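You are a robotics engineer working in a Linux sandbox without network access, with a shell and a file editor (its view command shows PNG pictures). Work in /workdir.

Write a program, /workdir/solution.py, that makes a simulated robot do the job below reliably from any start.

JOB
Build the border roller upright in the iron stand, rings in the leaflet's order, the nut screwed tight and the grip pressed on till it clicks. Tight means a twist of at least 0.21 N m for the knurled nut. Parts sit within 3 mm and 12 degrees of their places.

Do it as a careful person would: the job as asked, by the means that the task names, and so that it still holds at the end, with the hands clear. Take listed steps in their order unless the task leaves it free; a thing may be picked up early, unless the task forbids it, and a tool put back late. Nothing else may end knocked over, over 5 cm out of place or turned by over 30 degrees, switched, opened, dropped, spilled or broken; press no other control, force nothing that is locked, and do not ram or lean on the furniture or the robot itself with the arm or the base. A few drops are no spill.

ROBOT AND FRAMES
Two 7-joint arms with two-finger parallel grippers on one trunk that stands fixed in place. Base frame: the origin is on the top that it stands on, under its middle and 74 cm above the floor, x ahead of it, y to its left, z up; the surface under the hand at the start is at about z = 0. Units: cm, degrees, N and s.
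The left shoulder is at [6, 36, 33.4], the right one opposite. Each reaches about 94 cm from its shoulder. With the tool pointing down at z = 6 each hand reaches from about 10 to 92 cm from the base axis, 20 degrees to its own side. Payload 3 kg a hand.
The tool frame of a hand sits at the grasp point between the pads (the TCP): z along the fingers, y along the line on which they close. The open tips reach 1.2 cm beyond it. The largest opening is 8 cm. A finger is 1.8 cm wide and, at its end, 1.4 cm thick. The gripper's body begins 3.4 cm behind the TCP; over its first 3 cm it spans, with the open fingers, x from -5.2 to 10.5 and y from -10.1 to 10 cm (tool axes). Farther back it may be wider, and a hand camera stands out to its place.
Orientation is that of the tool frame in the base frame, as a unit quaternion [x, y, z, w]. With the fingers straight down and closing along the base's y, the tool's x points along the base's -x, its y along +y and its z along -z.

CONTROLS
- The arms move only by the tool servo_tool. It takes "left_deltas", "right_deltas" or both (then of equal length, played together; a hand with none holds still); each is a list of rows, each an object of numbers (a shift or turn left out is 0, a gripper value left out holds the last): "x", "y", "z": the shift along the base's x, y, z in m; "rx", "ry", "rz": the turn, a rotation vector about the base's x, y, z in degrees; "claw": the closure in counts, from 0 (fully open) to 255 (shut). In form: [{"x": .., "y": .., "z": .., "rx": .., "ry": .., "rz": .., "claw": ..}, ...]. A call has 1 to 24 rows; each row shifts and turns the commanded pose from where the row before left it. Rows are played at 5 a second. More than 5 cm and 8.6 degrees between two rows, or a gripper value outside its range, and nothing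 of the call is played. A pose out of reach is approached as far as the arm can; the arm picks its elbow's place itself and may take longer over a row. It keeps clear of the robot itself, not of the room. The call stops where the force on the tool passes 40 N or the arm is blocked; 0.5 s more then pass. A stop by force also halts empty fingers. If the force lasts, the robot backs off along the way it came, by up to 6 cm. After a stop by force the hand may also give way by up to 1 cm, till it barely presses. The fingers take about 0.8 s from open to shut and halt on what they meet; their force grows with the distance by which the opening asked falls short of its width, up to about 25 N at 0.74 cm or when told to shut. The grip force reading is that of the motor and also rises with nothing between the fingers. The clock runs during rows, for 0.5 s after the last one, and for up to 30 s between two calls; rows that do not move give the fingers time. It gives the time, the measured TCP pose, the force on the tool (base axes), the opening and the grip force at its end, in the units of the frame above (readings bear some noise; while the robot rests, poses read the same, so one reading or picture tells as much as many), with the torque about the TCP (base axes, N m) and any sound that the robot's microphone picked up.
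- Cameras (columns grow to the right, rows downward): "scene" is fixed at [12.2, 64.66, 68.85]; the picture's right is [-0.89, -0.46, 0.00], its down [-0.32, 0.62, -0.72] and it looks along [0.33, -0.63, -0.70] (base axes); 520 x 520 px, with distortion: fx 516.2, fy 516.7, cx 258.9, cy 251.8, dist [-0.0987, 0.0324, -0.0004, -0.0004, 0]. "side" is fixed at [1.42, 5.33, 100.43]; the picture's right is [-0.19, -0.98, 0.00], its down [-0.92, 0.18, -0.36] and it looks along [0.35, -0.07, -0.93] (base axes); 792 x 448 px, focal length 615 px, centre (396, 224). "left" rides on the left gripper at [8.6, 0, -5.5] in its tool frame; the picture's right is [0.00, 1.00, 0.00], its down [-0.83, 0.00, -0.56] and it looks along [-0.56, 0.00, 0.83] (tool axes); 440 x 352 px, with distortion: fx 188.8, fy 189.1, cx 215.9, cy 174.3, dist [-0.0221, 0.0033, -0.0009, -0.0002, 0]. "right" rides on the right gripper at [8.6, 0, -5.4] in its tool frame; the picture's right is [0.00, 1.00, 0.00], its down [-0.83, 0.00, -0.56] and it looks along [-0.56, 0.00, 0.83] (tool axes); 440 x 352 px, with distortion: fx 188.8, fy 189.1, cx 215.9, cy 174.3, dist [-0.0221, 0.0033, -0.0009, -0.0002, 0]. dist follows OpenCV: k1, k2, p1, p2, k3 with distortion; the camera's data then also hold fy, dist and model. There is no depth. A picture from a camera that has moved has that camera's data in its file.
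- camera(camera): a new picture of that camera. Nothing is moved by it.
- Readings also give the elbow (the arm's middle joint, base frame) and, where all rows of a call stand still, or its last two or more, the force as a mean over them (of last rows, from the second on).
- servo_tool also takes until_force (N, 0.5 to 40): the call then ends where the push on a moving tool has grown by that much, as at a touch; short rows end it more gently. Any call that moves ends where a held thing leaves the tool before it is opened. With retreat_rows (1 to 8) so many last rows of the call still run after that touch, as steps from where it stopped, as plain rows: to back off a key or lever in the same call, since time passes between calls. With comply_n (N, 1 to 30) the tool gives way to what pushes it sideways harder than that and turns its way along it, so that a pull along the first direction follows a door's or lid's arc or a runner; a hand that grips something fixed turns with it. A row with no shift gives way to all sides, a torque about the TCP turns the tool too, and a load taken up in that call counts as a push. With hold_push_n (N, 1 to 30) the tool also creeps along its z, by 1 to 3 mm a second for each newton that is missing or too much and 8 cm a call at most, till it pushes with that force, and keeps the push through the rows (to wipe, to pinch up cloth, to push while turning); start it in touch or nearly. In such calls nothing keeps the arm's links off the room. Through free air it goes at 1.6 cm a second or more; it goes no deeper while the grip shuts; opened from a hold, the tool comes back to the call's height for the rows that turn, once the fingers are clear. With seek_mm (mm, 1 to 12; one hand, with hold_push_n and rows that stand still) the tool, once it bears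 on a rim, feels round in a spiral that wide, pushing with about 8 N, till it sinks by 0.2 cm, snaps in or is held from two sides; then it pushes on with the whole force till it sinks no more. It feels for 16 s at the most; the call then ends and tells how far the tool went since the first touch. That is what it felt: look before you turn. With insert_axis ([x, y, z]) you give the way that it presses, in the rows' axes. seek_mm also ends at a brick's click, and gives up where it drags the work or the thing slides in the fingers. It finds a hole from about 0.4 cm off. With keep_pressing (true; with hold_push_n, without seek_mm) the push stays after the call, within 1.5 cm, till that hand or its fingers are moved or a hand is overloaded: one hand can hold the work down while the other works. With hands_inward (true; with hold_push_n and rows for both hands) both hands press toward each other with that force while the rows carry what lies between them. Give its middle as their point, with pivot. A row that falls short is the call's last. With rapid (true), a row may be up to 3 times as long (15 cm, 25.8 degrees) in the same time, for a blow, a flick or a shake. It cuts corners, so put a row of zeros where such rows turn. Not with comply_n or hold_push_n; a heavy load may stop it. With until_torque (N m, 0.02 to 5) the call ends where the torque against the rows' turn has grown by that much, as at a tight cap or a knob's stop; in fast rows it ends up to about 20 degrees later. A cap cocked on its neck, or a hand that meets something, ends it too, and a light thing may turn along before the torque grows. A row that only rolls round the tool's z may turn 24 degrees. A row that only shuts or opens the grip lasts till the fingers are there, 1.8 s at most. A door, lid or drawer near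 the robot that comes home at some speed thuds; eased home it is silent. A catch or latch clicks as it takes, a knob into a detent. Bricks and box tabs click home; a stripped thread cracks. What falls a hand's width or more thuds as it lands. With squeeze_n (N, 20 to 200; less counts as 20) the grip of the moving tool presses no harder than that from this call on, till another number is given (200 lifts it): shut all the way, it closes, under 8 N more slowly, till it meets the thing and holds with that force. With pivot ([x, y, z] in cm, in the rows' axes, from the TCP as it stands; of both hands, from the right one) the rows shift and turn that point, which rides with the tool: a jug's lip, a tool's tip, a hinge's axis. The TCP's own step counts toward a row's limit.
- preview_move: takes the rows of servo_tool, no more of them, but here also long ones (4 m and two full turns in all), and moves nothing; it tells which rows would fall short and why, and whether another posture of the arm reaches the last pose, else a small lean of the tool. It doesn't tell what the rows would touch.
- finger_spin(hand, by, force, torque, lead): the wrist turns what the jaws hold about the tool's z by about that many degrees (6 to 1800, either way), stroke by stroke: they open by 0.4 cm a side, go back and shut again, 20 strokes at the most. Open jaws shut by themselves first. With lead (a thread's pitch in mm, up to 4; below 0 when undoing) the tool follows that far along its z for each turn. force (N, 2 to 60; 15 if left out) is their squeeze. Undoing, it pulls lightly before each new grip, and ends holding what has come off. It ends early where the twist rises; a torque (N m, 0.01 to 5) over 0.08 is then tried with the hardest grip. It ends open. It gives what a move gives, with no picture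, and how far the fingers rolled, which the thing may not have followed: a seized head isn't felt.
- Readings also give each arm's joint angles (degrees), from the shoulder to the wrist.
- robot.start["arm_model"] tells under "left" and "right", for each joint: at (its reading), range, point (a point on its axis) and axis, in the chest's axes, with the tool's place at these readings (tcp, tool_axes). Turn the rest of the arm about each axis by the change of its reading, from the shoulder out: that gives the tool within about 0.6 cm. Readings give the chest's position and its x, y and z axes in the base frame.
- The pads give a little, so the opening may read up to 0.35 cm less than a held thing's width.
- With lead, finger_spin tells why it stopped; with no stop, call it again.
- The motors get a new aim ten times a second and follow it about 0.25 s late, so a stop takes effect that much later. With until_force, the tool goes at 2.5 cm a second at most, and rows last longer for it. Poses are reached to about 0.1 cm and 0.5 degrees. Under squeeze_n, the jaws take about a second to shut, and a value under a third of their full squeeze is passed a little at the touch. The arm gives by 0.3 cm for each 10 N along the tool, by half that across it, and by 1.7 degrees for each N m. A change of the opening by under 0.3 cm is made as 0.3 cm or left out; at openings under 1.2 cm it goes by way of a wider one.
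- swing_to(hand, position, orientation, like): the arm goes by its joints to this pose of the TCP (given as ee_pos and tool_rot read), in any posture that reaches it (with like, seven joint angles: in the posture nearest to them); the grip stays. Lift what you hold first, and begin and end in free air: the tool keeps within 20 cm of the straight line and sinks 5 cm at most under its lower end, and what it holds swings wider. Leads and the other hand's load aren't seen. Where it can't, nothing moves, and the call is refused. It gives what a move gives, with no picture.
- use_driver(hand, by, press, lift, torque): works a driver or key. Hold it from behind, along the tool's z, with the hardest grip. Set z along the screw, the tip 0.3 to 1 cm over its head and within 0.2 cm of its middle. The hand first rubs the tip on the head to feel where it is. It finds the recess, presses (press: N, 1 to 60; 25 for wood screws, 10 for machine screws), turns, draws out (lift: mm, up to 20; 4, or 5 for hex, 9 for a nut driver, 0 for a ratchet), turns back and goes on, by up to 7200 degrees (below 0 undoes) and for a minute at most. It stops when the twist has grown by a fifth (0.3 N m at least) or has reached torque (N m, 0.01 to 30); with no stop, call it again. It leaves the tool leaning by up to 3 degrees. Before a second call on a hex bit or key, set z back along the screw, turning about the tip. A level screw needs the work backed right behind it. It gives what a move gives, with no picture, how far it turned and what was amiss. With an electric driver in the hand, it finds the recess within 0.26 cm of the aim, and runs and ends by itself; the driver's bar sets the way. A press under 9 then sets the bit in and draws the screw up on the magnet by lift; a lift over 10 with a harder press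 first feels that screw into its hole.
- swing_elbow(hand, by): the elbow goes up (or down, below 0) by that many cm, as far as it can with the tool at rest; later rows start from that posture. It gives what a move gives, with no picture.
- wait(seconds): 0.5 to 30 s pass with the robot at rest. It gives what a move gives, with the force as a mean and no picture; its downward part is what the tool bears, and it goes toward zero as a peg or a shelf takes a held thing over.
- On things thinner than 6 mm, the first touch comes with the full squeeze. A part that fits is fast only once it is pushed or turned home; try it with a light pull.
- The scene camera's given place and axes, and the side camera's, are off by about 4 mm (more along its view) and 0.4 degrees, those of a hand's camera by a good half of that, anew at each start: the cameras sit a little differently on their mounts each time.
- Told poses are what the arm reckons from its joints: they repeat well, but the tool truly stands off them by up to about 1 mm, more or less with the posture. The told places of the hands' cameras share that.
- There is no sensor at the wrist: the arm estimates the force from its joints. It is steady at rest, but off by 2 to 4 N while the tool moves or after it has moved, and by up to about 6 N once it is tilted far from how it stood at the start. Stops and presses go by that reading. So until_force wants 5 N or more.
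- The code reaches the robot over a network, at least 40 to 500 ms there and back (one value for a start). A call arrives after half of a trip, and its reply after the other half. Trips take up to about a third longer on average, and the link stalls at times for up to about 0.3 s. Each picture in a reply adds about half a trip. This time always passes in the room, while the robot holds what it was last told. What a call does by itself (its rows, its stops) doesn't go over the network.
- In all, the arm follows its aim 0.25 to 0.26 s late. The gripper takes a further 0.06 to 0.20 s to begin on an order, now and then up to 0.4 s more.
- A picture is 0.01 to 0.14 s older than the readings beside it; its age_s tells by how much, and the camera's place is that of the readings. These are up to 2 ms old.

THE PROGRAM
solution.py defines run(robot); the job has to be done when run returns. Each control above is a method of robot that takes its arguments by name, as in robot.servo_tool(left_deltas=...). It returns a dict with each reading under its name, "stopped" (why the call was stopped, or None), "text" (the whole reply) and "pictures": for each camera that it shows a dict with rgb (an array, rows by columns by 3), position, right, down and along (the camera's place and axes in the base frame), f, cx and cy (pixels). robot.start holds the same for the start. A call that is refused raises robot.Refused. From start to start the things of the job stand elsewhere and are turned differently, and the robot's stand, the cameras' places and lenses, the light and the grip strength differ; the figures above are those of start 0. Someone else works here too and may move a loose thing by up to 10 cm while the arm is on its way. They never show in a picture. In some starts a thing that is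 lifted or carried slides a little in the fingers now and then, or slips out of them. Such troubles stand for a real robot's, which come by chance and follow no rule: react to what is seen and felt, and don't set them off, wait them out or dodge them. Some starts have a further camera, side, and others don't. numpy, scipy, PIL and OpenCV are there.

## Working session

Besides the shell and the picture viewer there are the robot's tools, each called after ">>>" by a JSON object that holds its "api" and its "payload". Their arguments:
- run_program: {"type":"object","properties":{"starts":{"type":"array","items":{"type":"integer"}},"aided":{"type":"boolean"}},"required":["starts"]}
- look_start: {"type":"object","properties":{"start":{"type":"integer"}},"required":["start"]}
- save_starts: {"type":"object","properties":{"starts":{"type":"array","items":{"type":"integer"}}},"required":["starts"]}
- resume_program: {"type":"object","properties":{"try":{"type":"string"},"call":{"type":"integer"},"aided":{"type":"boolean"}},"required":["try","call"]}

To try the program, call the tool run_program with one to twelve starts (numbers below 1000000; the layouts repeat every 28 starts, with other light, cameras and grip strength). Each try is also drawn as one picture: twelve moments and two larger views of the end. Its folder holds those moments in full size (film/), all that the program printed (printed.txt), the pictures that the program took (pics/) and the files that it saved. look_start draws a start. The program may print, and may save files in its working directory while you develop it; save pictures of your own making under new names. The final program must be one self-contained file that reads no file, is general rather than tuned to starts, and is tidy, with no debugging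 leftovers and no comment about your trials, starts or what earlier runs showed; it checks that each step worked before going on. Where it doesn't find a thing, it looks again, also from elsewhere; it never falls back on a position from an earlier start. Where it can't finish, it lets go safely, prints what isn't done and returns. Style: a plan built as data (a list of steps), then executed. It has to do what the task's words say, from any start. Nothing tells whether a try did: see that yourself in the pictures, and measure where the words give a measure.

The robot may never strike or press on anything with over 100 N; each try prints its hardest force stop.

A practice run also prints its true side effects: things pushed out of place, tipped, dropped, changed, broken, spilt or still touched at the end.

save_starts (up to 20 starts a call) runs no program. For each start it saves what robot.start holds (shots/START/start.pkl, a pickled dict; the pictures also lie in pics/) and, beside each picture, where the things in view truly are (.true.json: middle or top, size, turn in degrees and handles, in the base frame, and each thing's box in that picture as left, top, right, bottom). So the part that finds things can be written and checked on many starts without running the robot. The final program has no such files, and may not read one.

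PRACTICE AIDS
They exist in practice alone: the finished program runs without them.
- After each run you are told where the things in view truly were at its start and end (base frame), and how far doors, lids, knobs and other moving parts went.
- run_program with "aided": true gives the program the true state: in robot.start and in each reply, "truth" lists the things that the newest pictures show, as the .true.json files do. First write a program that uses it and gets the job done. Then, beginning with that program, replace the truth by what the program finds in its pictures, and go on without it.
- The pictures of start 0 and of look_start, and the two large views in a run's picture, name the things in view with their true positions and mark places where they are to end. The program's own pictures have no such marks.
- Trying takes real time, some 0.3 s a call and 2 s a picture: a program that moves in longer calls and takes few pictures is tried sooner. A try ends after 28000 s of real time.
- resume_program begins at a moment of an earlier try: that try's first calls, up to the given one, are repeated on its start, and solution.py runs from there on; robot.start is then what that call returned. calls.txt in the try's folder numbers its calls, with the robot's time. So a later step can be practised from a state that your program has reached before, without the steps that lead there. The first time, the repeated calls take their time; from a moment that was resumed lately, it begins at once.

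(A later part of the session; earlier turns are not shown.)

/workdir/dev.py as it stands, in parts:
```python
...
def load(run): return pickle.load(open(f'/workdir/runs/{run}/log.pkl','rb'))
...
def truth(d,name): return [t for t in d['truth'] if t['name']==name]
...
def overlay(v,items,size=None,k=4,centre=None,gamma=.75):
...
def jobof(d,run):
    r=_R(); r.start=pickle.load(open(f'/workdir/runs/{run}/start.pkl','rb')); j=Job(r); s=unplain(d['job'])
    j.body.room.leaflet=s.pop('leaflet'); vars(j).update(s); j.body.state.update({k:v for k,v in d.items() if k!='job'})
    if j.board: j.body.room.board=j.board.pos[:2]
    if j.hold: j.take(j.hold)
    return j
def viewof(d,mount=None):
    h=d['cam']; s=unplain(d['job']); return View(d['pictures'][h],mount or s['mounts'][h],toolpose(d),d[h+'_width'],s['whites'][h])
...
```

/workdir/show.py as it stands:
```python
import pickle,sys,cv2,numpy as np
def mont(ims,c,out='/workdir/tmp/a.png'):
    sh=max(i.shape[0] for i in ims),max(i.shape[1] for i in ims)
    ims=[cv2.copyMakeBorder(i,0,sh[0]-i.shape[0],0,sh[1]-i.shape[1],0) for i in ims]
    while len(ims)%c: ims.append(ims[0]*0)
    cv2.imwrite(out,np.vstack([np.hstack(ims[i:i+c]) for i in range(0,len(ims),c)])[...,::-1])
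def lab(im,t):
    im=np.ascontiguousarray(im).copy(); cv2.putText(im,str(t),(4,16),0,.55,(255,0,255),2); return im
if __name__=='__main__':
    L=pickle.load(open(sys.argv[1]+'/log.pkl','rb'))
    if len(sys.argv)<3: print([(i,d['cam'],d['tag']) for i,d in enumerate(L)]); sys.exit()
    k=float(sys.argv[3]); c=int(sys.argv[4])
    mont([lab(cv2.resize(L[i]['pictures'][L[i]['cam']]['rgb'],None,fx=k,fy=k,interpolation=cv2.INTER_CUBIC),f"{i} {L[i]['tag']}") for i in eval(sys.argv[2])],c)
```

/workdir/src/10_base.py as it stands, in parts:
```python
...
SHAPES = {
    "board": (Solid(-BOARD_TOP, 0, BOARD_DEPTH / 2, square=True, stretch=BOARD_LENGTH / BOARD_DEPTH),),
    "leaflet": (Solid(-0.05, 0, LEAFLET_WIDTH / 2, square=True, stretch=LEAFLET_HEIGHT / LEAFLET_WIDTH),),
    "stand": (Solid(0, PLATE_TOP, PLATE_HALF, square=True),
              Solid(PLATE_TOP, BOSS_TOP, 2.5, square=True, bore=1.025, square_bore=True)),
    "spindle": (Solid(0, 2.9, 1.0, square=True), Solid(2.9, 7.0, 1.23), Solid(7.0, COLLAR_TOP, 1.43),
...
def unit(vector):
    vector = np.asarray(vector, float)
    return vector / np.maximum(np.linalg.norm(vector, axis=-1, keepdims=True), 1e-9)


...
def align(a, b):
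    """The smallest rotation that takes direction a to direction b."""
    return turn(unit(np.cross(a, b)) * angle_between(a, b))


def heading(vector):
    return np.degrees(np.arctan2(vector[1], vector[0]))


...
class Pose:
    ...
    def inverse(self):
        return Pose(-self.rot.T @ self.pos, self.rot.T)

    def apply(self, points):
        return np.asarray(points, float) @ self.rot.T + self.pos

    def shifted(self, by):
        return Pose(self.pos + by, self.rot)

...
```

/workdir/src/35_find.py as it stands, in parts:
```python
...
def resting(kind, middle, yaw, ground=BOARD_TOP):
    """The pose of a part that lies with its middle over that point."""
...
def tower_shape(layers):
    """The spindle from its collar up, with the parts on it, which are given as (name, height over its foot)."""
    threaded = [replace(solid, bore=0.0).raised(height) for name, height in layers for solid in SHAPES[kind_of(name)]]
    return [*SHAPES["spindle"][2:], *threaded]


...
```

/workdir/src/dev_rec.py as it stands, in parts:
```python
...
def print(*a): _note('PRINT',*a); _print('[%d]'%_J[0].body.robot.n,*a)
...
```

>>> {"api": "run_program", "payload": {"starts": [83]}}

```text
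start 83: the program ran to its end; ended at 283 s after 385 calls; force stops 0; side effects: none; picture: runs/024_start83/film.png
truly, at the start (base frame, cm): iron stand middle [45.3, 4.4, 2.5], turned 76.0 degrees; roller spindle middle [47.5, 28.0, 2.2], turned -133.0 degrees; metal flange middle [37.5, 25.5, 1.0], turned -90.0 degrees; bar ring middle [38.0, -18.5, 1.2], turned -82.0 degrees; wooden spacer middle [12.3, 26.0, 0.4], turned -100.0 degrees; dot ring middle [33.1, 35.2, 1.2], turned -5.0 degrees; wooden spacer middle [42.9, 21.8, 1.0], turned 86.0 degrees; leaf ring middle [23.7, -6.1, 1.2], turned -108.0 degrees; wooden spacer middle [39.9, -28.3, 1.0], turned 164.0 degrees; diamond ring middle [22.4, 17.3, 1.2], turned -60.0 degrees; wooden spacer middle [39.5, -11.2, 1.0], turned -39.0 degrees; cross ring middle [47.2, -29.8, 1.2], turned -97.0 degrees; metal flange middle [30.4, -32.9, 1.0], turned -115.0 degrees; knurled nut middle [45.6, -9.4, 1.1], turned 75.0 degrees; wooden grip middle [55.2, -21.0, 1.3], turned 17.0 degrees; border roller leaflet middle [64.2, 3.0, 13.3], turned -90.0 degrees
truly, at the end (base frame, cm): iron stand middle [45.3, 4.4, 2.5], turned 76.0 degrees; roller spindle middle [47.5, 28.0, 2.2], turned -133.0 degrees; metal flange middle [37.5, 25.5, 1.0], turned -90.0 degrees; bar ring middle [38.0, -18.5, 1.2], turned -82.0 degrees; wooden spacer middle [12.3, 26.0, 0.4], turned -100.0 degrees; dot ring middle [33.1, 35.2, 1.2], turned -5.0 degrees; wooden spacer middle [42.9, 21.8, 1.0], turned 86.0 degrees; leaf ring middle [23.7, -6.1, 1.2], turned -108.0 degrees; wooden spacer middle [39.9, -28.3, 1.0], turned 164.0 degrees; diamond ring middle [22.4, 17.3, 1.2], turned -60.0 degrees; wooden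 spacer middle [39.5, -11.2, 1.0], turned -39.0 degrees; cross ring middle [47.2, -29.8, 1.2], turned -97.0 degrees; metal flange middle [30.4, -32.9, 1.0], turned -115.0 degrees; knurled nut middle [45.6, -9.4, 1.1], turned 75.0 degrees; wooden grip middle [55.2, -21.0, 1.3], turned 17.0 degrees; border roller board middle [37.0, 3.0, 0.8], turned -90.0 degrees
35 touch height 1.5099999999999998 finger 1.4992012458627317 stopped in row 3 (right hand): the force on the tool changed [0.02, -0.05, 0.05] [-0.4, -0.8, 0.9]
45 touch height 1.48 finger 1.4849242404917498 stopped in row 3 (right hand): the force on the tool changed [0.27, -0.02, -0.27] [-1.5, -0.4, 0.6]
50 touch height 1.4699999999999998 finger 1.4607851304309274 stopped in row 3 (right hand): the force on the tool changed [0.12, -0.14, -0.2] [-0.6, 0.1, 1.4]
55 touch height 1.6599999999999997 finger 1.425528563481348 stopped in row 24 (right hand): the force on the tool change [-0.02, -0.34, -0.22] [-2.4, -0.4, 4.2]
60 touch height 2.25 finger 1.3794228634059948 stopped in row 23 (right hand): the force on the tool change [-0.13, -0.22, -0.15] [-1.5, 0.4, 1.4]
65 touch height 2.85 finger 1.3228189224218243 stopped in row 19 (right hand): the force on the tool change [-0.02, -0.33, -0.46] [-1.3, 0.1, 1.0]
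70 touch height 3.33 finger 1.25614753069812 stopped in row 17 (right hand): the force on the tool change [-0.42, -0.39, -0.45] [-2.9, -0.2, 4.1]
-18 touch height 1.44 finger 1.419383114491637 stopped in row 3 (right hand): the force on the tool changed [-0.08, 0.31, 0.0] [0.2, 1.1, 0.1]
-24 touch height 1.4899999999999998 finger 1.4623175279393412 stopped in row 4 (right hand): the force on the tool changed [-0.28, 0.24, -0.09] [1.1, 1.7, -0.3]
-28 touch height 1.52 finger 1.482061517938014 stopped in row 2 (right hand): the force on the tool changed [-0.23, 0.14, 0.2] [-0.8, 1.1, 2.4]
-32 touch height 1.5099999999999998 finger 1.4945850531975955 stopped in row 2 (right hand): the force on the tool changed [-0.12, 0.26, 0.04] [0.2, 1.8, 0.9]
```

```bash
cd /workdir && cat > t_a.py <<'E'
import pickle,re,numpy as np
O=pickle.load(open('runs/024_start83/prev.pkl','rb')); T={}
for tag,hand,txt,goals,st in O:
    m=re.search(r'\(row (\d+): ([^;]*); short by ([\d.]+) cm and ([\d.]+)',txt); k0=20 if tag[0]=='column' else 18
    if not m: v='  ok  ' if 'every' in txt else 'REF'
    else:
        n=int(m[1]); v=' -%s- '%m[2][-3:] if n<=2 else '%4.1f%s'%(k0-.5*(n-2)+float(m[3]),'b ' if 'body' in m[2] else 'j ')
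    T.setdefault((tag[0],hand,tag[1],tag[2]),[]).append(v)
for k,v in T.items(): print(k,'\t',' '.join(v))
print({re.sub(r'[\d.]+','',t[2].split('(')[-1].split(';')[0]) for t in O})
E
python3 t_a.py
```

```text
('column', 'right', -80, -24) 	 15.2b  13.7b  13.5b  13.2b  13.6b  13.6b  14.7b 
('column', 'right', -80, -18) 	 15.6b  14.2b  14.1b  13.9b  14.2b  14.2b  15.2b 
('column', 'right', -80, 0) 	 16.7b  15.6j  15.7j  15.6j  15.7j  15.8j  17.8b 
('column', 'right', -80, 18) 	  -ody-   -ody-   -ody-  18.6b  18.5b  17.4b  15.3b 
('column', 'right', -80, 35) 	  -ody-   -ody-  15.4b  15.3b  15.4b  15.1b  14.2b 
('column', 'right', -80, 45) 	  -ody-   -ody-   -ody-  13.6b  13.8b  13.7b  13.3b 
('column', 'right', -80, 55) 	  -ody-   -ody-   -ody-  11.7b  12.0b  12.2b  12.6b 
('column', 'right', -80, 62) 	  -ody-   -er)-   -er)-   -ody-  10.7b  11.0b  12.2b 
('column', 'right', -58, -24) 	 14.3b  13.7b  13.6b  13.3b  13.6b  13.7b  14.6b 
('column', 'right', -58, -18) 	 14.9b  14.3b  14.2b  13.9b  14.2b  14.2b  15.1b 
('column', 'right', -58, 0) 	 16.6b  15.7b  15.9b  15.6b  15.9b  15.7b  17.8b 
('column', 'right', -58, 18) 	  -ody-  17.7b  18.7b  18.7b  18.6b  17.6b  15.6b 
('column', 'right', -58, 35) 	 14.4b  15.2b  15.6b  15.4b  15.6b  15.2b  14.4b 
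('column', 'right', -58, 45) 	  -ody-  13.8b  13.9b  13.7b  13.9b  13.8b  13.4b 
('column', 'right', -58, 55) 	  -ody-  12.2b  12.0b  11.8b  12.1b  12.2b  12.4b 
('column', 'right', -58, 62) 	  -er)-  14.8j  10.7b  10.5b  10.7b  11.1b  12.2b 
('column', 'right', -35, -24) 	 14.7b  13.8b  13.7b  13.4b  13.7b  13.8b  14.4b 
('column', 'right', -35, -18) 	 15.3b  14.4b  14.3b  14.1b  14.3b  14.3b  14.9b 
('column', 'right', -35, 0) 	 16.9b  15.7b  15.9b  15.7b  15.9b  15.7b  17.7b 
('column', 'right', -35, 18) 	 15.6b  17.6b  18.6b  18.7b  18.7b  17.8b  15.9b 
('column', 'right', -35, 35) 	 14.4b  15.3b  15.6b  15.5b  15.6b  15.3b  14.5b 
('column', 'right', -35, 45) 	 13.5b  13.9b  13.9b  13.8b  13.9b  13.9b  13.6b 
('column', 'right', -35, 55) 	 12.5b  12.3b  12.2b  11.9b  12.1b  12.3b  12.4b 
('column', 'right', -35, 62) 	 12.3b  11.2b  10.9b  10.6b  10.9b  11.1b  12.1b 
('centre', 'right', 0, -18) 	   ok     ok     ok     ok    -ody- 
('centre', 'right', 0, 0) 	  8.4b   8.8b   8.6b   8.8b   -ody- 
('centre', 'right', 0, 18) 	   ok   10.4b  10.8b  10.4b   7.8b 
('centre', 'right', 0, 35) 	   ok     ok     ok     ok     ok  
('centre', 'right', 0, 55) 	   ok     ok     ok     ok     ok  
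('centre', 'right', 34, -18) 	   ok     ok    -ody-   -ody-   -ody- 
('centre', 'right', 34, 0) 	  8.2b   8.7b   -ody-   -ody-   -ody- 
('centre', 'right', 34, 18) 	   ok   10.4b  10.8b  10.4b   7.8b 
('centre', 'right', 34, 35) 	   ok     ok     ok     ok     ok  
('centre', 'right', 34, 55) 	   ok     ok     ok     ok   14.6b 
('centre', 'right', 60, -18) 	  -ody-   -arm-   -arm-   -arm-   -arm- 
('centre', 'right', 60, 0) 	  -ody-   -ody-   -ody-   -ody-   -arm- 
('centre', 'right', 60, 18) 	  -ody-   -ody-   -ody-   -arm-   -arm- 
('centre', 'right', 60, 35) 	  -ody-   -ody-   -arm-   -arm-   -arm- 
('centre', 'right', 60, 55) 	  -ody-   -ody-   -ody-   -arm-   -arm- 
('centre', 'left', 0, -18) 	  -ody-    ok     ok     ok     ok  
('centre', 'left', 0, 0) 	  -ody-   8.8b   8.6b   8.8b   8.4b 
('centre', 'left', 0, 18) 	   ok   10.5b  10.9b  10.5b    ok  
('centre', 'left', 0, 35) 	   ok     ok     ok     ok     ok  
('centre', 'left', 0, 55) 	   ok     ok     ok     ok     ok  
('centre', 'left', 34, -18) 	  7.9b    ok     ok     ok     ok  
('centre', 'left', 34, 0) 	 16.7b  16.5b  16.9b  16.8b  17.0b 
('centre', 'left', 34, 18) 	   ok   10.4b  10.8b  10.4b    ok  
('centre', 'left', 34, 35) 	   ok     ok     ok     ok     ok  
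('centre', 'left', 34, 55) 	   ok     ok     ok     ok   14.3b 
('centre', 'left', 60, -18) 	  -er)-   -er)-   -er)-   -er)-   -er)- 
('centre', 'left', 60, 0) 	  -er)-   -er)-   -er)-   -er)-   -er)- 
('centre', 'left', 60, 18) 	  -er)-   -er)-   -er)-   -er)-   -er)- 
('centre', 'left', 60, 35) 	  -er)-   -er)-   -er)-   -er)-   -er)- 
('centre', 'left', 60, 55) 	  -ody-   -er)-   -er)-   -er)-   -er)- 
{' is at the shoulder)', "row : the arm would meet the robot's body", 'every row is in reach', 'row : the arm would meet the other arm'}
```

```bash
cd /workdir && cat > t_a.py <<'E'
import pickle,numpy as np
for run in ('021_start0','022_start59','022_start73','022_start61','022_start77'):
    C=pickle.load(open(f'runs/{run}/calls.pkl','rb')); print(run); prev=0
    for n,name,k,r,tag in C:
        if name=='finger_spin':
            h=k['hand']; T={t['name']:t for t in r.get('truth') or []}
            print(' ',n,k['by'],k['torque'],'dt %.0f'%(r['clock']-prev),r.get('fingers rolled'),r.get('strokes'),'z',r[h+'_ee_pos'][2],r[h+'_moment'],(r['stopped'] or '')[:50],[l for l in r['text'].split('\n') if not l.startswith(('left','right','chest','clock','truth','fingers rolled','strokes','stopped'))],[(T[x]['yaw'],T[x]['centre'][2]) for x in('knurled nut','roller spindle') if x in T])
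        elif 'tighten_nut/set_opening' in tag: h='left' if 'left_deltas' in k else 'right'; print('   grip',r[h+'_width'],r[h+'_finger_force'])
        prev=r.get('clock',prev)
E
python3 t_a.py | cut -c1-250; grep -h "probe" runs/022_*/notes.txt | cut -c1-300
```

```text
021_start0
   grip 2.91 25.1
  386 720 0.3 dt 53 720.0 6 z 21.92 [0.09, -0.18, 0.13]  [] [(-1.0, 21.0), (88.0, 12.1)]
  388 720 0.3 dt 54 720.0 6 z 21.63 [0.22, -0.02, 0.02]  [] [(0.0, 20.7), (88.0, 12.1)]
  390 720 0.3 dt 53 720.0 6 z 21.22 [-0.2, -0.09, 0.18]  [] [(1.0, 20.5), (88.0, 12.1)]
  392 720 0.3 dt 15 39.0 2 z 21.38 [-0.1, -0.12, 0.13] the twist at the wrist rose to the torque asked fo [] [(-19.0, 20.5), (89.0, 12.1)]
  393 200 0.35 dt 22 200.0 2 z 21.29 [0.05, -0.05, 0.1]  [] [(-26.0, 20.5), (87.0, 12.1)]
  395 720 0.3 dt 24 38.0 2 z 21.32 [0.06, -0.11, 0.09] the twist at the wrist rose to the torque asked fo [] [(-22.0, 20.5), (90.0, 12.1)]
  397 200 0.35 dt 11 200.0 2 z 21.35 [-0.05, -0.04, 0.16]  [] [(-26.0, 20.5), (87.0, 12.1)]
  399 720 0.3 dt 29 85.0 3 z 21.37 [0.27, 0.03, 0.09] the twist at the wrist rose to the torque asked fo [] [(-36.0, 20.5), (92.0, 12.1)]
  403 200 0.35 dt 22 200.0 3 z 21.4 [0.04, 0.0, 0.24]  [] [(-46.0, 20.5), (87.0, 12.1)]
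  405 720 0.3 dt 16 38.0 2 z 21.37 [0.09, -0.05, 0.0] the twist at the wrist rose to the torque asked fo [] [(-45.0, 20.5), (88.0, 12.1)]
   grip 4.53 0.0
   grip 2.94 25.1
  437 720 0.3 dt 13 8.0 2 z 21.52 [0.01, -0.08, 0.03] the twist at the wrist rose to the torque asked fo [] [(-45.0, 20.5), (88.0, 12.1)]
  438 200 0.35 dt 19 200.0 3 z 21.47 [0.05, 0.19, 0.07]  [] [(-46.0, 20.5), (87.0, 12.1)]
  439 720 0.3 dt 16 44.0 2 z 21.46 [-0.02, 0.1, -0.01] the twist at the wrist rose to the torque asked fo [] [(-44.0, 20.5), (89.0, 12.1)]
  440 200 0.35 dt 21 200.0 3 z 21.41 [0.12, -0.04, 0.16]  [] [(-47.0, 20.5), (87.0, 12.1)]
  441 720 0.3 dt 28 153.0 4 z 21.37 [0.04, -0.12, 0.05] the twist at the wrist rose to the torque asked fo [] [(-46.0, 20.5), (88.0, 12.1)]
  444 200 0.35 dt 20 200.0 3 z 21.38 [0.12, 0.14, -0.03]  [] [(-47.0, 20.5), (87.0, 12.1)]
  446 720 0.3 dt 15 29.0 2 z 21.43 [-0.03, 0.0, -0.14] the twist at the wrist rose to the torque asked fo [] [(-44.0, 20.5), (89.0, 12.1)]
  447 200 0.35 dt 30 96.0 4 z 21.29 [0.12, -0.03, 0.01] it turns too hard, or the strokes slip, at about 0 [] [(-41.0, 20.5), (89.0, 12.1)]
   grip 4.5 0.0
022_start59
   grip 2.89 40.1
  479 720 0.33 dt 44 720.0 5 z 21.88 [0.03, 0.09, 0.07]  ['hardest press of base, trunk or arm so far: 44 N', 'stops so far: 2'] [(-116.0, 21.0), (87.0, 12.1)]
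  481 720 0.33 dt 54 720.0 5 z 21.48 [-0.12, 0.11, 0.16]  ['hardest press of base, trunk or arm so far: 44 N', 'stops so far: 2'] [(-117.0, 20.7), (87.0, 12.1)]
  483 720 0.33 dt 53 720.0 5 z 21.18 [0.0, 0.33, 0.16]  ['hardest press of base, trunk or arm so far: 44 N', 'stops so far: 2'] [(-112.0, 20.5), (87.0, 12.1)]
  486 720 0.33 dt 62 720.0 5 z 21.43 [-0.34, 0.32, 0.08]  ['hardest press of base, trunk or arm so far: 44 N', 'stops so far: 2'] [(-152.0, 20.5), (87.0, 12.1)]
  488 720 0.33 dt 62 720.0 5 z 21.33 [-0.21, 0.11, 0.13]  ['hardest press of base, trunk or arm so far: 44 N', 'stops so far: 2'] [(-156.0, 20.5), (86.0, 12.1)]
  491 720 0.33 dt 62 720.0 5 z 21.32 [-0.09, 0.45, 0.13]  ['hardest press of base, trunk or arm so far: 44 N', 'stops so far: 2'] [(-160.0, 20.5), (86.0, 12.1)]
  495 720 0.33 dt 63 720.0 5 z 21.37 [0.06, 0.17, 0.13]  ['hardest press of base, trunk or arm so far: 44 N', 'stops so far: 2'] [(-162.0, 20.5), (86.0, 12.1)]
  498 720 0.33 dt 61 720.0 5 z 21.26 [0.16, 0.34, 0.23]  ['hardest press of base, trunk or arm so far: 44 N', 'stops so far: 2'] [(-170.0, 20.5), (86.0, 12.1)]
  500 720 0.33 dt 61 720.0 5 z 21.26 [0.1, 0.26, 0.16]  ['hardest press of base, trunk or arm so far: 44 N', 'stops so far: 2'] [(-172.0, 20.5), (86.0, 12.1)]
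  502 720 0.33 dt 63 720.0 5 z 21.25 [0.04, 0.23, 0.12]  ['hardest press of base, trunk or arm so far: 44 N', 'stops so far: 2'] [(-173.0, 20.5), (85.0, 12.1)]
   grip 4.52 0.1
   grip 2.92 40.0
  537 720 0.33 dt 46 386.0 5 z 21.27 [0.05, -0.05, -0.11] the twist at the wrist rose to the torque asked fo ['hardest press of base, trunk or arm so far: 44 N', 'stops so far: 2'] [(-173.0, 20.5), (87.0, 12.1)]
  540 720 0.33 dt 31 176.0 4 z 21.35 [-0.07, -0.13, -0.11] the twist at the wrist rose to the torque asked fo ['hardest press of base, trunk or arm so far: 44 N', 'stops so far: 2'] [(-175.0, 20.5), (87.0, 12.1)]
  542 720 0.33 dt 64 720.0 6 z 21.19 [-0.09, 0.04, -0.17]  ['hardest press of base, trunk or arm so far: 44 N', 'stops so far: 2'] [(167.0, 20.5), (85.0, 12.1)]
  545 720 0.33 dt 30 137.0 4 z 21.28 [0.09, -0.13, -0.13] the twist at the wrist rose to the torque asked fo ['hardest press of base, trunk or arm so far: 44 N', 'stops so far: 2'] [(170.0, 20.5), (88.0, 12.1)]
  547 720 0.33 dt 32 190.0 4 z 21.27 [-0.05, -0.15, -0.11] the twist at the wrist rose to the torque asked fo ['hardest press of base, trunk or arm so far: 44 N', 'stops so far: 2'] [(170.0, 20.5), (88.0, 12.1)]
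  549 720 0.33 dt 29 145.0 4 z 21.25 [-0.19, 0.07, -0.21] the twist at the wrist rose to the torque asked fo ['hardest press of base, trunk or arm so far: 44 N', 'stops so far: 2'] [(171.0, 20.5), (89.0, 12.1)]
   grip 4.49 0.0
022_start73
   grip 2.9 33.2
  424 720 0.33 dt 43 720.0 5 z 21.91 [0.04, -0.06, 0.09]  [] [(-70.0, 21.0), (108.0, 12.1)]
  426 720 0.33 dt 52 720.0 5 z 21.56 [0.12, 0.07, 0.09]  [] [(-69.0, 20.7), (109.0, 12.1)]
  428 720 0.33 dt 51 720.0 5 z 21.24 [0.12, 0.03, 0.1]  [] [(-68.0, 20.5), (108.0, 12.1)]
  431 720 0.33 dt 59 720.0 5 z 21.29 [0.13, -0.08, 0.06]  [] [(-115.0, 20.5), (107.0, 12.1)]
  433 720 0.33 dt 60 720.0 5 z 21.23 [0.02, -0.02, 0.06]  [] [(-115.0, 20.5), (107.0, 12.1)]
  437 720 0.33 dt 59 720.0 5 z 21.32 [0.0, -0.13, 0.1]  [] [(-116.0, 20.5), (107.0, 12.1)]
  440 720 0.33 dt 60 720.0 5 z 21.22 [0.06, 0.12, 0.28]  [] [(-117.0, 20.5), (107.0, 12.1)]
  442 720 0.33 dt 60 720.0 5 z 21.23 [0.2, -0.13, 0.18]  [] [(-117.0, 20.5), (107.0, 12.1)]
  444 720 0.33 dt 60 720.0 5 z 21.31 [0.12, 0.08, 0.09]  [] [(-118.0, 20.5), (106.0, 12.1)]
  448 720 0.33 dt 60 720.0 5 z 21.26 [0.12, 0.01, 0.04]  [] [(-119.0, 20.5), (107.0, 12.1)]
   grip 4.49 0.1
   grip 2.92 32.8
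  482 720 0.33 dt 40 197.0 5 z 21.36 [0.24, -0.02, -0.05] the twist at the wrist rose to the torque asked fo [] [(-119.0, 20.5), (109.0, 12.1)]
  484 720 0.33 dt 29 136.0 4 z 21.28 [0.08, -0.02, 0.07] the twist at the wrist rose to the torque asked fo [] [(-120.0, 20.5), (110.0, 12.1)]
  486 720 0.33 dt 31 223.0 4 z 21.3 [0.15, -0.18, 0.01] the twist at the wrist rose to the torque asked fo [] [(-124.0, 20.5), (107.0, 12.1)]
   grip 4.47 0.1
022_start61
   grip 2.93 26.0
  392 720 0.33 dt 53 720.0 6 z 21.88 [0.23, -0.03, 0.01]  [] [(45.0, 21.0), (88.0, 12.1)]
  394 720 0.33 dt 54 720.0 6 z 21.52 [-0.01, 0.05, 0.1]  [] [(45.0, 20.7), (88.0, 12.1)]
  396 720 0.33 dt 54 720.0 6 z 21.21 [0.04, 0.06, -0.03]  [] [(46.0, 20.5), (88.0, 12.1)]
  399 720 0.33 dt 32 123.0 4 z 21.32 [0.16, 0.14, 0.06] the twist at the wrist rose to the torque asked fo [] [(15.0, 20.5), (88.0, 12.1)]
  401 720 0.33 dt 33 159.0 4 z 21.34 [-0.04, 0.02, -0.05] the twist at the wrist rose to the torque asked fo [] [(3.0, 20.5), (87.0, 12.1)]
  403 720 0.33 dt 60 720.0 5 z 21.18 [0.11, -0.03, -0.23]  [] [(2.0, 20.5), (87.0, 12.1)]
  406 720 0.33 dt 61 720.0 5 z 21.2 [0.04, 0.09, -0.09]  [] [(-4.0, 20.5), (87.0, 12.1)]
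  409 720 0.33 dt 61 720.0 5 z 21.24 [0.14, 0.06, -0.03]  [] [(-5.0, 20.5), (86.0, 12.1)]
  412 720 0.33 dt 59 720.0 5 z 21.23 [0.06, -0.16, -0.1]  [] [(-5.0, 20.5), (86.0, 12.1)]
  414 720 0.33 dt 57 720.0 5 z 21.19 [0.1, -0.08, -0.11]  [] [(-5.0, 20.5), (86.0, 12.1)]
   grip 4.48 0.1
   grip 2.93 25.8
  447 720 0.33 dt 29 224.0 4 z 21.46 [0.11, 0.11, 0.04] the twist at the wrist rose to the torque asked fo [] [(2.0, 20.5), (87.0, 12.1)]
  449 720 0.33 dt 32 185.0 4 z 21.34 [0.43, 0.24, 0.3] the twist at the wrist rose to the torque asked fo [] [(1.0, 20.5), (86.0, 12.1)]
  451 720 0.33 dt 29 114.0 4 z 21.35 [0.18, 0.21, 0.32] the twist at the wrist rose to the torque asked fo [] [(5.0, 20.5), (87.0, 12.1)]
   grip 4.48 0.1
022_start77
   grip 2.91 43.2
  383 720 0.33 dt 43 720.0 5 z 21.91 [0.03, -0.17, -0.12]  [] [(124.0, 21.0), (-94.0, 12.1)]
  385 720 0.33 dt 54 720.0 5 z 21.65 [0.03, -0.28, -0.16]  [] [(124.0, 20.7), (-94.0, 12.1)]
  387 720 0.33 dt 52 720.0 5 z 21.3 [0.24, 0.0, -0.19]  [] [(125.0, 20.5), (-94.0, 12.1)]
  389 720 0.33 dt 27 70.0 3 z 21.45 [0.09, -0.12, 0.04] the twist at the wrist rose to the torque asked fo [] [(110.0, 20.5), (-93.0, 12.1)]
  390 720 0.33 dt 17 53.0 2 z 21.44 [0.3, -0.03, -0.05] the twist at the wrist rose to the torque asked fo [] [(111.0, 20.5), (-93.0, 12.1)]
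  393 720 0.33 dt 37 91.0 4 z 21.42 [0.34, 0.15, 0.05] the twist at the wrist rose to the torque asked fo [] [(111.0, 20.5), (-92.0, 12.1)]
   grip 4.53 0.0
  probe free 0.0 -0.19/82 0.05/82 0.04/82 (82, -93.0)
  probe tight 39.6 -0.03/82 0.21/82 0.25/82 0.21/82 0.16/82 0.13/82 0.04/82 (82, -93.0)
  probe undo 39.8 -0.50/82 -0.32/82 -0.42/83 -0.23/83 -0.31/83 -0.28/83 -0.40/83 -0.33/83 -0.34/83 -0.43/83 (83, -93.0)
  probe redo 40.0 -0.21/82 0.19/83 0.21/83 0.23/83 0.38/83 0.09/83 0.09/83 0.14/83 -0.05/83 -0.01/83 0.00/83 0.22/83 0.13/83 0.18/83 0.08/83 0.12/83 -0.04/83 0.14/83 0.09/83 0.08/82 (82, -93.0)
  probe free 0.1 0.34/-82 0.33/-82 0.24/-82 (-82, -92.0)
  probe tight 25.2 0.54/-83 0.42/-83 0.36/-83 0.48/-82 0.35/-83 0.35/-83 0.46/-82 (-82, -92.0)
  probe undo 26.0 -0.01/-81 0.12/-81 0.13/-81 0.26/-81 0.05/-79 0.05/-79 0.21/-71 0.11/-62 0.08/-54 0.31/-47 (-47, -92.0)
  probe redo 26.3 0.17/-49 0.06/-54 0.11/-59 0.06/-63 0.18/-68 0.21/-73 0.23/-78 0.23/-83 0.30/-88 0.11/-92 -0.06/-97 0.40/-102 0.51/-106 0.27/-110 0.25/-112 0.37/-113 0.48/-114 0.38/-116 0.45/-117 0.41/-117 (-117, -92.0)
  probe free 0.0 0.01/129 0.03/129 -0.04/129 (129, -72.0)
  probe tight 32.9 0.19/129 0.30/129 0.23/129 0.23/129 0.17/129 0.16/130 0.15/129 (129, -72.0)
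  probe undo 32.4 -0.09/132 -0.13/131 -0.20/131 -0.12/131 -0.22/131 -0.26/131 -0.10/131 -0.25/131 -0.18/131 -0.27/132 (132, -72.0)
  probe redo 33.2 -0.02/132 0.20/131 0.24/131 0.24/131 0.30/131 0.28/131 0.12/131 0.15/131 0.27/131 0.30/131 0.22/131 0.33/132 0.32/131 0.24/132 0.35/132 0.19/132 0.22/132 0.28/132 0.11/132 0.27/132 (132, -72.0)
  probe free 0.1 0.17/-157 0.10/-157 0.03/-157 (-157, -3.0)
  probe tight 43.0 0.24/-158 0.37/-161 0.44/-161 0.33/-161 0.25/-161 0.21/-163 0.11/-163 (-163, -3.0)
  probe undo 43.1 -0.09/-160 -0.21/-152 -0.12/-144 0.15/-136 0.11/-127 0.13/-120 -0.21/-111 0.05/-103 0.07/-95 -0.01/-87 (-87, -3.0)
  probe redo 43.5 -0.23/-90 0.01/-95 -0.19/-100 -0.07/-105 -0.10/-110 -0.07/-114 -0.13/-119 0.04/-124 0.13/-129 0.18/-134 0.05/-138 0.15/-143 -0.02/-148 0.11/-152 0.23/-156 0.44/-157 0.42/-160 0.49/-162 0.29/-165 0.39/-165 (-165, -3.0)
```

```bash
cd /workdir && python3 - <<'E'
import pickle
C=pickle.load(open('runs/021_start0/calls.pkl','rb'))
print([c[3]['stopped'] for c in C if c[0]==447])
E
for s in 59 61 73 77; do echo == $s; grep -A60 "STEP set the grip" runs/022_start$s/notes.txt | grep -v "fit_held\|judge" | cut -c1-170; done
```

```text
['it turns too hard, or the strokes slip, at about 0.33 N m']
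== 59
STEP set the grip on the stud call 606 clock 1846 cpu 71 real 3364
  grasp grip [ 51.44 -34.64   2.08] merit 1.4 room 3.9 right (0, 30)
  loose grip [ 51.54 -34.67   2.02] tilt 90 err [0.14 0.03 0.12] yaw -116.0 tilt 90
  loose grip [ 51.51 -34.65   2.14] tilt 88 err [0.11 0.05 0.24] yaw -116.0 tilt 90
  held [ 3.04 -0.    2.23] [-0.83 -0.01 -0.56] tilt 1.1 yaw 98 err [ 0.06 -0.16 -0.07] yaw -94.0 tilt 3
  fit_tower score 0.70 tilt 0.0
  tower [37.5 -6.5  1.6] err [ 0.  -0.2  0. ] yaw 84.0 tilt 0
  held [ 3.04 -0.    2.23] [-0.83 -0.01 -0.56] tilt 0.3 yaw 98 err [ 0.09 -0.26 -0.04] yaw -95.0 tilt 4
   [624] mount_grip/put_on_stud/feel/play []   [] stopped in row 13 (right hand): touch's li [-2.0, 0.8, 3.4]
  lowered to 19.62 of 19.20 [-2.0, 0.8, 3.4]
   [626] mount_grip/press_till_click/press_down ['heard: snap']   []  [-1.6, 0.4, 12.0]
  seat grip 0.27 score 0.61 err [ 0.   -0.2   0.17] yaw -95.0 tilt 0
STEP press the grip on till it clicks call 631 clock 1888 cpu 72 real 3422
STEP take the hands clear call 631 clock 1888 cpu 72 real 3422
PRINT The border roller is built.
== 61
STEP set the grip on the stud call 507 clock 1530 cpu 55 real 2873
  grasp grip [ 36.55 -41.95   2.04] merit -4.0 room -0.0 right (0, 0)
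  loose grip [ 36.23 -41.89   2.01] tilt 86 err [0.03 0.01 0.11] yaw 154.0 tilt 90
  loose grip [ 36.22 -41.87   2.03] tilt 88 err [0.02 0.03 0.13] yaw 154.0 tilt 90
  held [ 3.85 -0.09  0.26] [-1.    0.01 -0.02] tilt 0.9 yaw 98 err [ 0.03 -0.04 -0.17] yaw -82.0 tilt 2
  fit_tower score 0.71 tilt 0.2
  tower [37.   -2.01  1.6 ] err [ 0.1  -0.01 -0.  ] yaw 88.0 tilt 0
  held [ 3.85 -0.09  0.26] [-1.    0.01 -0.02] tilt 0.4 yaw 99 err [ 0.1  -0.03 -0.19] yaw -81.0 tilt 1
   [528] mount_grip/put_on_stud/feel/play []   [] stopped in row 13 (right hand): touch's li [0.2, -0.3, 3.2]
  lowered to 19.61 of 19.20 [0.2, -0.3, 3.2]
   [530] mount_grip/press_till_click/press_down ['heard: snap']   []  [0.4, -2.9, 13.5]
  seat grip 0.10 score 0.57 err [ 0.   -0.01  0.  ] yaw -78.0 tilt 0
STEP press the grip on till it clicks call 535 clock 1584 cpu 57 real 2947
STEP take the hands clear call 535 clock 1584 cpu 57 real 2947
PRINT The border roller is built.
== 73
STEP set the grip on the stud call 543 clock 1570 cpu 64 real 2722
  grasp grip [ 33.46 -38.51   1.93] merit -0.4 room 1.7 left (180, 0)
  loose grip [ 33.19 -38.58   1.93] tilt 89 err [-0.21 -0.08  0.03] yaw 114.0 tilt 90
  loose grip [ 33.15 -38.57   1.98] tilt 90 err [-0.25 -0.07  0.08] yaw 114.0 tilt 90
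  held [-2.81  0.05 -0.1 ] [ 0.99 -0.   -0.11] tilt 5.6 yaw -121 err [0.37 0.66 1.35] yaw 70.0 tilt 0
  fit_tower score 0.71 tilt 0.1
  tower [31.58 -3.71  1.6 ] err [-0.12 -0.01  0.  ] yaw 106.0 tilt 0
  held [-2.84  0.06 -0.29] [ 1.   -0.01 -0.05] tilt 3.0 yaw -121 err [0.18 0.5  1.24] yaw 71.0 tilt 9
   [566] mount_grip/put_on_stud/feel/play []   [] stopped in row 3 (left hand): touch's line [0.1, -0.8, -0.6]
  held [-2.88  0.05 -1.2 ] [ 0.96 -0.    0.27] tilt 18.1 yaw -121 err [0.05 0.28 0.66] yaw 72.0 tilt 27
   [573] mount_grip/put_on_stud/feel/play []   [] stopped in row 2 (left hand): touch's line [-1.7, 0.5, -0.7]
  held [-2.88  0.05 -1.2 ] [ 0.96 -0.    0.27] tilt 0.4 yaw -121 err [0.26 0.42 0.6 ] yaw 71.0 tilt 10
   [579] mount_grip/put_on_stud/feel/play []   [] stopped in row 8 (left hand): touch's line [-1.6, 0.3, -0.6]
  held [-2.88  0.05 -1.2 ] [ 0.96 -0.    0.27] tilt 0.1 yaw -121 err [0.24 0.36 0.53] yaw 71.0 tilt 9
   [585] mount_grip/put_on_stud/feel/play []   [] stopped in row 7 (left hand): touch's line [-1.5, 0.6, -0.7]
  held [-2.88  0.05 -1.2 ] [ 0.96 -0.    0.27] tilt 0.2 yaw -121 err [0.28 0.38 0.52] yaw 71.0 tilt 9
   [592] mount_grip/put_on_stud/feel/play []   [] stopped in row 3 (left hand): touch's line [-1.6, 2.6, 0.7]
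  held [-2.88  0.05 -1.2 ] [ 0.96 -0.    0.27] tilt 0.3 yaw -121 err [0.25 0.42 0.51] yaw 71.0 tilt 9
   [599] mount_grip/put_on_stud/feel/play []   [] stopped in row 3 (left hand): touch's line [-1.1, 0.4, 0.9]
  held [-2.88  0.05 -1.2 ] [ 0.96 -0.    0.27] tilt 0.1 yaw -121 err [0.22 0.42 0.49] yaw 71.0 tilt 9
   [606] mount_grip/put_on_stud/feel/play []   [] stopped in row 8 (left hand): touch's line [-1.3, 0.2, -1.4]
  lowered to 20.39 of 19.20 [-1.3, 0.2, -1.4]
  seat grip 0.20 score 0.69 err [-0.12 -0.11  0.  ] yaw 71.0 tilt 0
STEP press the grip on till it clicks call 616 clock 1675 cpu 67 real 2918
  fit_tower score 0.62 tilt 0.1
  tower [31.6  -3.72  1.6 ] err [-0.1  -0.12  0.  ] yaw 108.0 tilt 0
   [625] press_grip_home/reach_down_axis/feel/play []   [] stopped in row 5 (left hand): touch's line [-1.4, -1.1, -0.6]
   [626] press_grip_home/press_till_click/press_down ['heard: snap']   []  [-1.1, -0.1, 9.7]
STEP take the hands clear call 627 clock 1689 cpu 67 real 2936
PRINT The border roller is built.
== 77
STEP set the grip on the stud call 450 clock 991 cpu 55 real 1581
  grasp grip [ 48.74 -43.8    1.98] merit 1.6 room 3.0 right (0, 30)
  loose grip [ 48.84 -43.74   2.01] tilt 89 err [0.04 0.06 0.11] yaw 26.0 tilt 90
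  loose grip [ 48.85 -43.75   2.07] tilt 87 err [0.05 0.05 0.17] yaw 26.0 tilt 90
  held [2.91 0.03 2.43] [-0.81 -0.01 -0.59] tilt 3.2 yaw 88 err [0.03 0.02 0.09] yaw -82.0 tilt 3
  fit_tower score 0.68 tilt 0.0
  tower [ 42.64 -14.97   1.6 ] err [ 0.04 -0.17  0.  ] yaw -95.0 tilt 0
  held [2.91 0.03 2.43] [-0.81 -0.01 -0.59] tilt 0.3 yaw 88 err [ 0.01 -0.    0.08] yaw -82.0 tilt 6
   [469] mount_grip/put_on_stud/feel/play []   [] stopped in row 5 (right hand): touch's lin [0.7, -0.9, -1.6]
  held [2.91 0.03 2.43] [-0.81 -0.01 -0.59] tilt 0.2 yaw 88 err [0.03 0.03 0.15] yaw -82.0 tilt 6
   [476] mount_grip/put_on_stud/feel/play []   [] stopped in row 5 (right hand): touch's lin [1.1, 0.8, -1.9]
  held [2.91 0.03 2.43] [-0.81 -0.01 -0.59] tilt 0.2 yaw 87 err [-0.04  0.1   0.03] yaw -82.0 tilt 6
   [482] mount_grip/put_on_stud/feel/play []   [] stopped in row 4 (right hand): touch's lin [1.2, 2.4, 0.7]
  held [2.91 0.03 2.43] [-0.81 -0.01 -0.59] tilt 0.1 yaw 88 err [0.04 0.08 0.  ] yaw -82.0 tilt 6
   [489] mount_grip/put_on_stud/feel/play []   [] stopped in row 12 (right hand): touch's li [1.2, 0.9, 2.3]
  lowered to 19.78 of 19.20 [1.2, 0.9, 2.3]
  seat grip 0.05 score 0.65 err [ 0.04 -0.07  0.05] yaw -83.0 tilt 0
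STEP press the grip on till it clicks call 497 clock 1056 cpu 57 real 1678
  fit_tower score 0.61 tilt 0.2
  tower [ 42.63 -14.75   1.6 ] err [0.03 0.05 0.  ] yaw -94.0 tilt 0
   [506] press_grip_home/reach_down_axis/feel/play []   [] stopped in row 5 (right hand): touch's lin [0.4, 2.1, -1.8]
   [507] press_grip_home/press_till_click/press_down ['heard: snap']   []  [-0.8, 1.1, 12.7]
STEP take the hands clear call 508 clock 1070 cpu 57 real 1699
PRINT The border roller is built.
```

```bash
cd /workdir && cat > t_a.py <<'E'
from dev import *
ims=[]
for run in ('021_start0','022_start59','022_start61','022_start77'):
    L=load(run); C=pickle.load(open(f'runs/{run}/calls.pkl','rb'))
    ds=[d for d in L if 'mount_grip' in d['tag']]
    print(run,[(d['call'],d['tag'][11:]) for d in ds][:6])
    d=[d for d in ds if d['tag'].endswith('put_on_stud')][0]; j=jobof(d,run); v=viewof(d)
    ih=j.hold.in_hand; part=j.hold.part.pose; tool=part@ih.inverse()
    mid=part.apply(2.8*Z); flat=resting('grip',mid,heading(part.axis)); flat=Pose(flat.pos,align(part.axis,flat.axis)@part.rot)
    ih2=tool.inverse()@flat; ih2=Pose(ih2.pos,align(ih2.axis,unit(ih2.axis*[1,0,1]))@ih2.rot); ih2=ih2.shifted(-Y*ih2.pos[1])
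    print(ih.pos,ih.axis,ih2.pos,ih2.axis, (v.tool@ih2).apply(2.8*Z),(v.tool@ih2).tilt,[(t['centre'],t['tilt']) for t in truth(d,'wooden grip')])
    ims.append(overlay(v,[(SHAPES['grip'],v.tool@ih2),(tower_shape(j.layers),j.tower)],(400,900),3,(v.tool@ih2).apply(Z*-1)))
mont(ims,4)
E
python3 t_a.py
```

```text
021_start0 [(456, 'fetch/pick_up'), (458, 'fetch/pick_up'), (464, 'put_on_stud'), (466, 'put_on_stud'), (473, 'put_on_stud'), (475, 'put_on_stud')]
[3.44 0.   1.33] [-0.94 -0.   -0.34] [3.52 0.   1.07] [-0.97 -0.   -0.25] [37.99 -7.39 27.9 ] 5.231076518666881 [([38.0, -7.4, 27.9], 5)]
022_start59 [(610, 'fetch/pick_up'), (612, 'fetch/pick_up'), (617, 'put_on_stud'), (619, 'put_on_stud'), (631, 'measure_top_part/side_view')]
[ 3.03 -0.01  2.13] [-0.84  0.   -0.54] [2.97 0.   2.24] [-0.86 -0.   -0.5 ] [38.01 -9.85 28.98] 2.491892674811093 [([38.0, -9.9, 29.0], 3)]
022_start61 [(512, 'fetch/pick_up'), (514, 'fetch/pick_up'), (523, 'put_on_stud'), (525, 'put_on_stud'), (535, 'measure_top_part/side_view')]
[3.71 0.01 0.28] [-1.   -0.   -0.04] [3.72 0.   0.3 ] [-1.  0. -0.] [37.95 -8.86 25.96] 2.0296344042218033 [([38.0, -8.9, 26.0], 2)]
022_start77 [(455, 'fetch/pick_up'), (457, 'fetch/pick_up'), (462, 'put_on_stud'), (464, 'put_on_stud'), (471, 'put_on_stud'), (478, 'put_on_stud')]
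[3.02 0.01 2.14] [-0.84 -0.   -0.54] [3.01 0.   2.18] [-0.87  0.   -0.5 ] [ 42.34 -18.35  29.05] 3.030712390848601 [([42.3, -18.4, 28.9], 3)]
```

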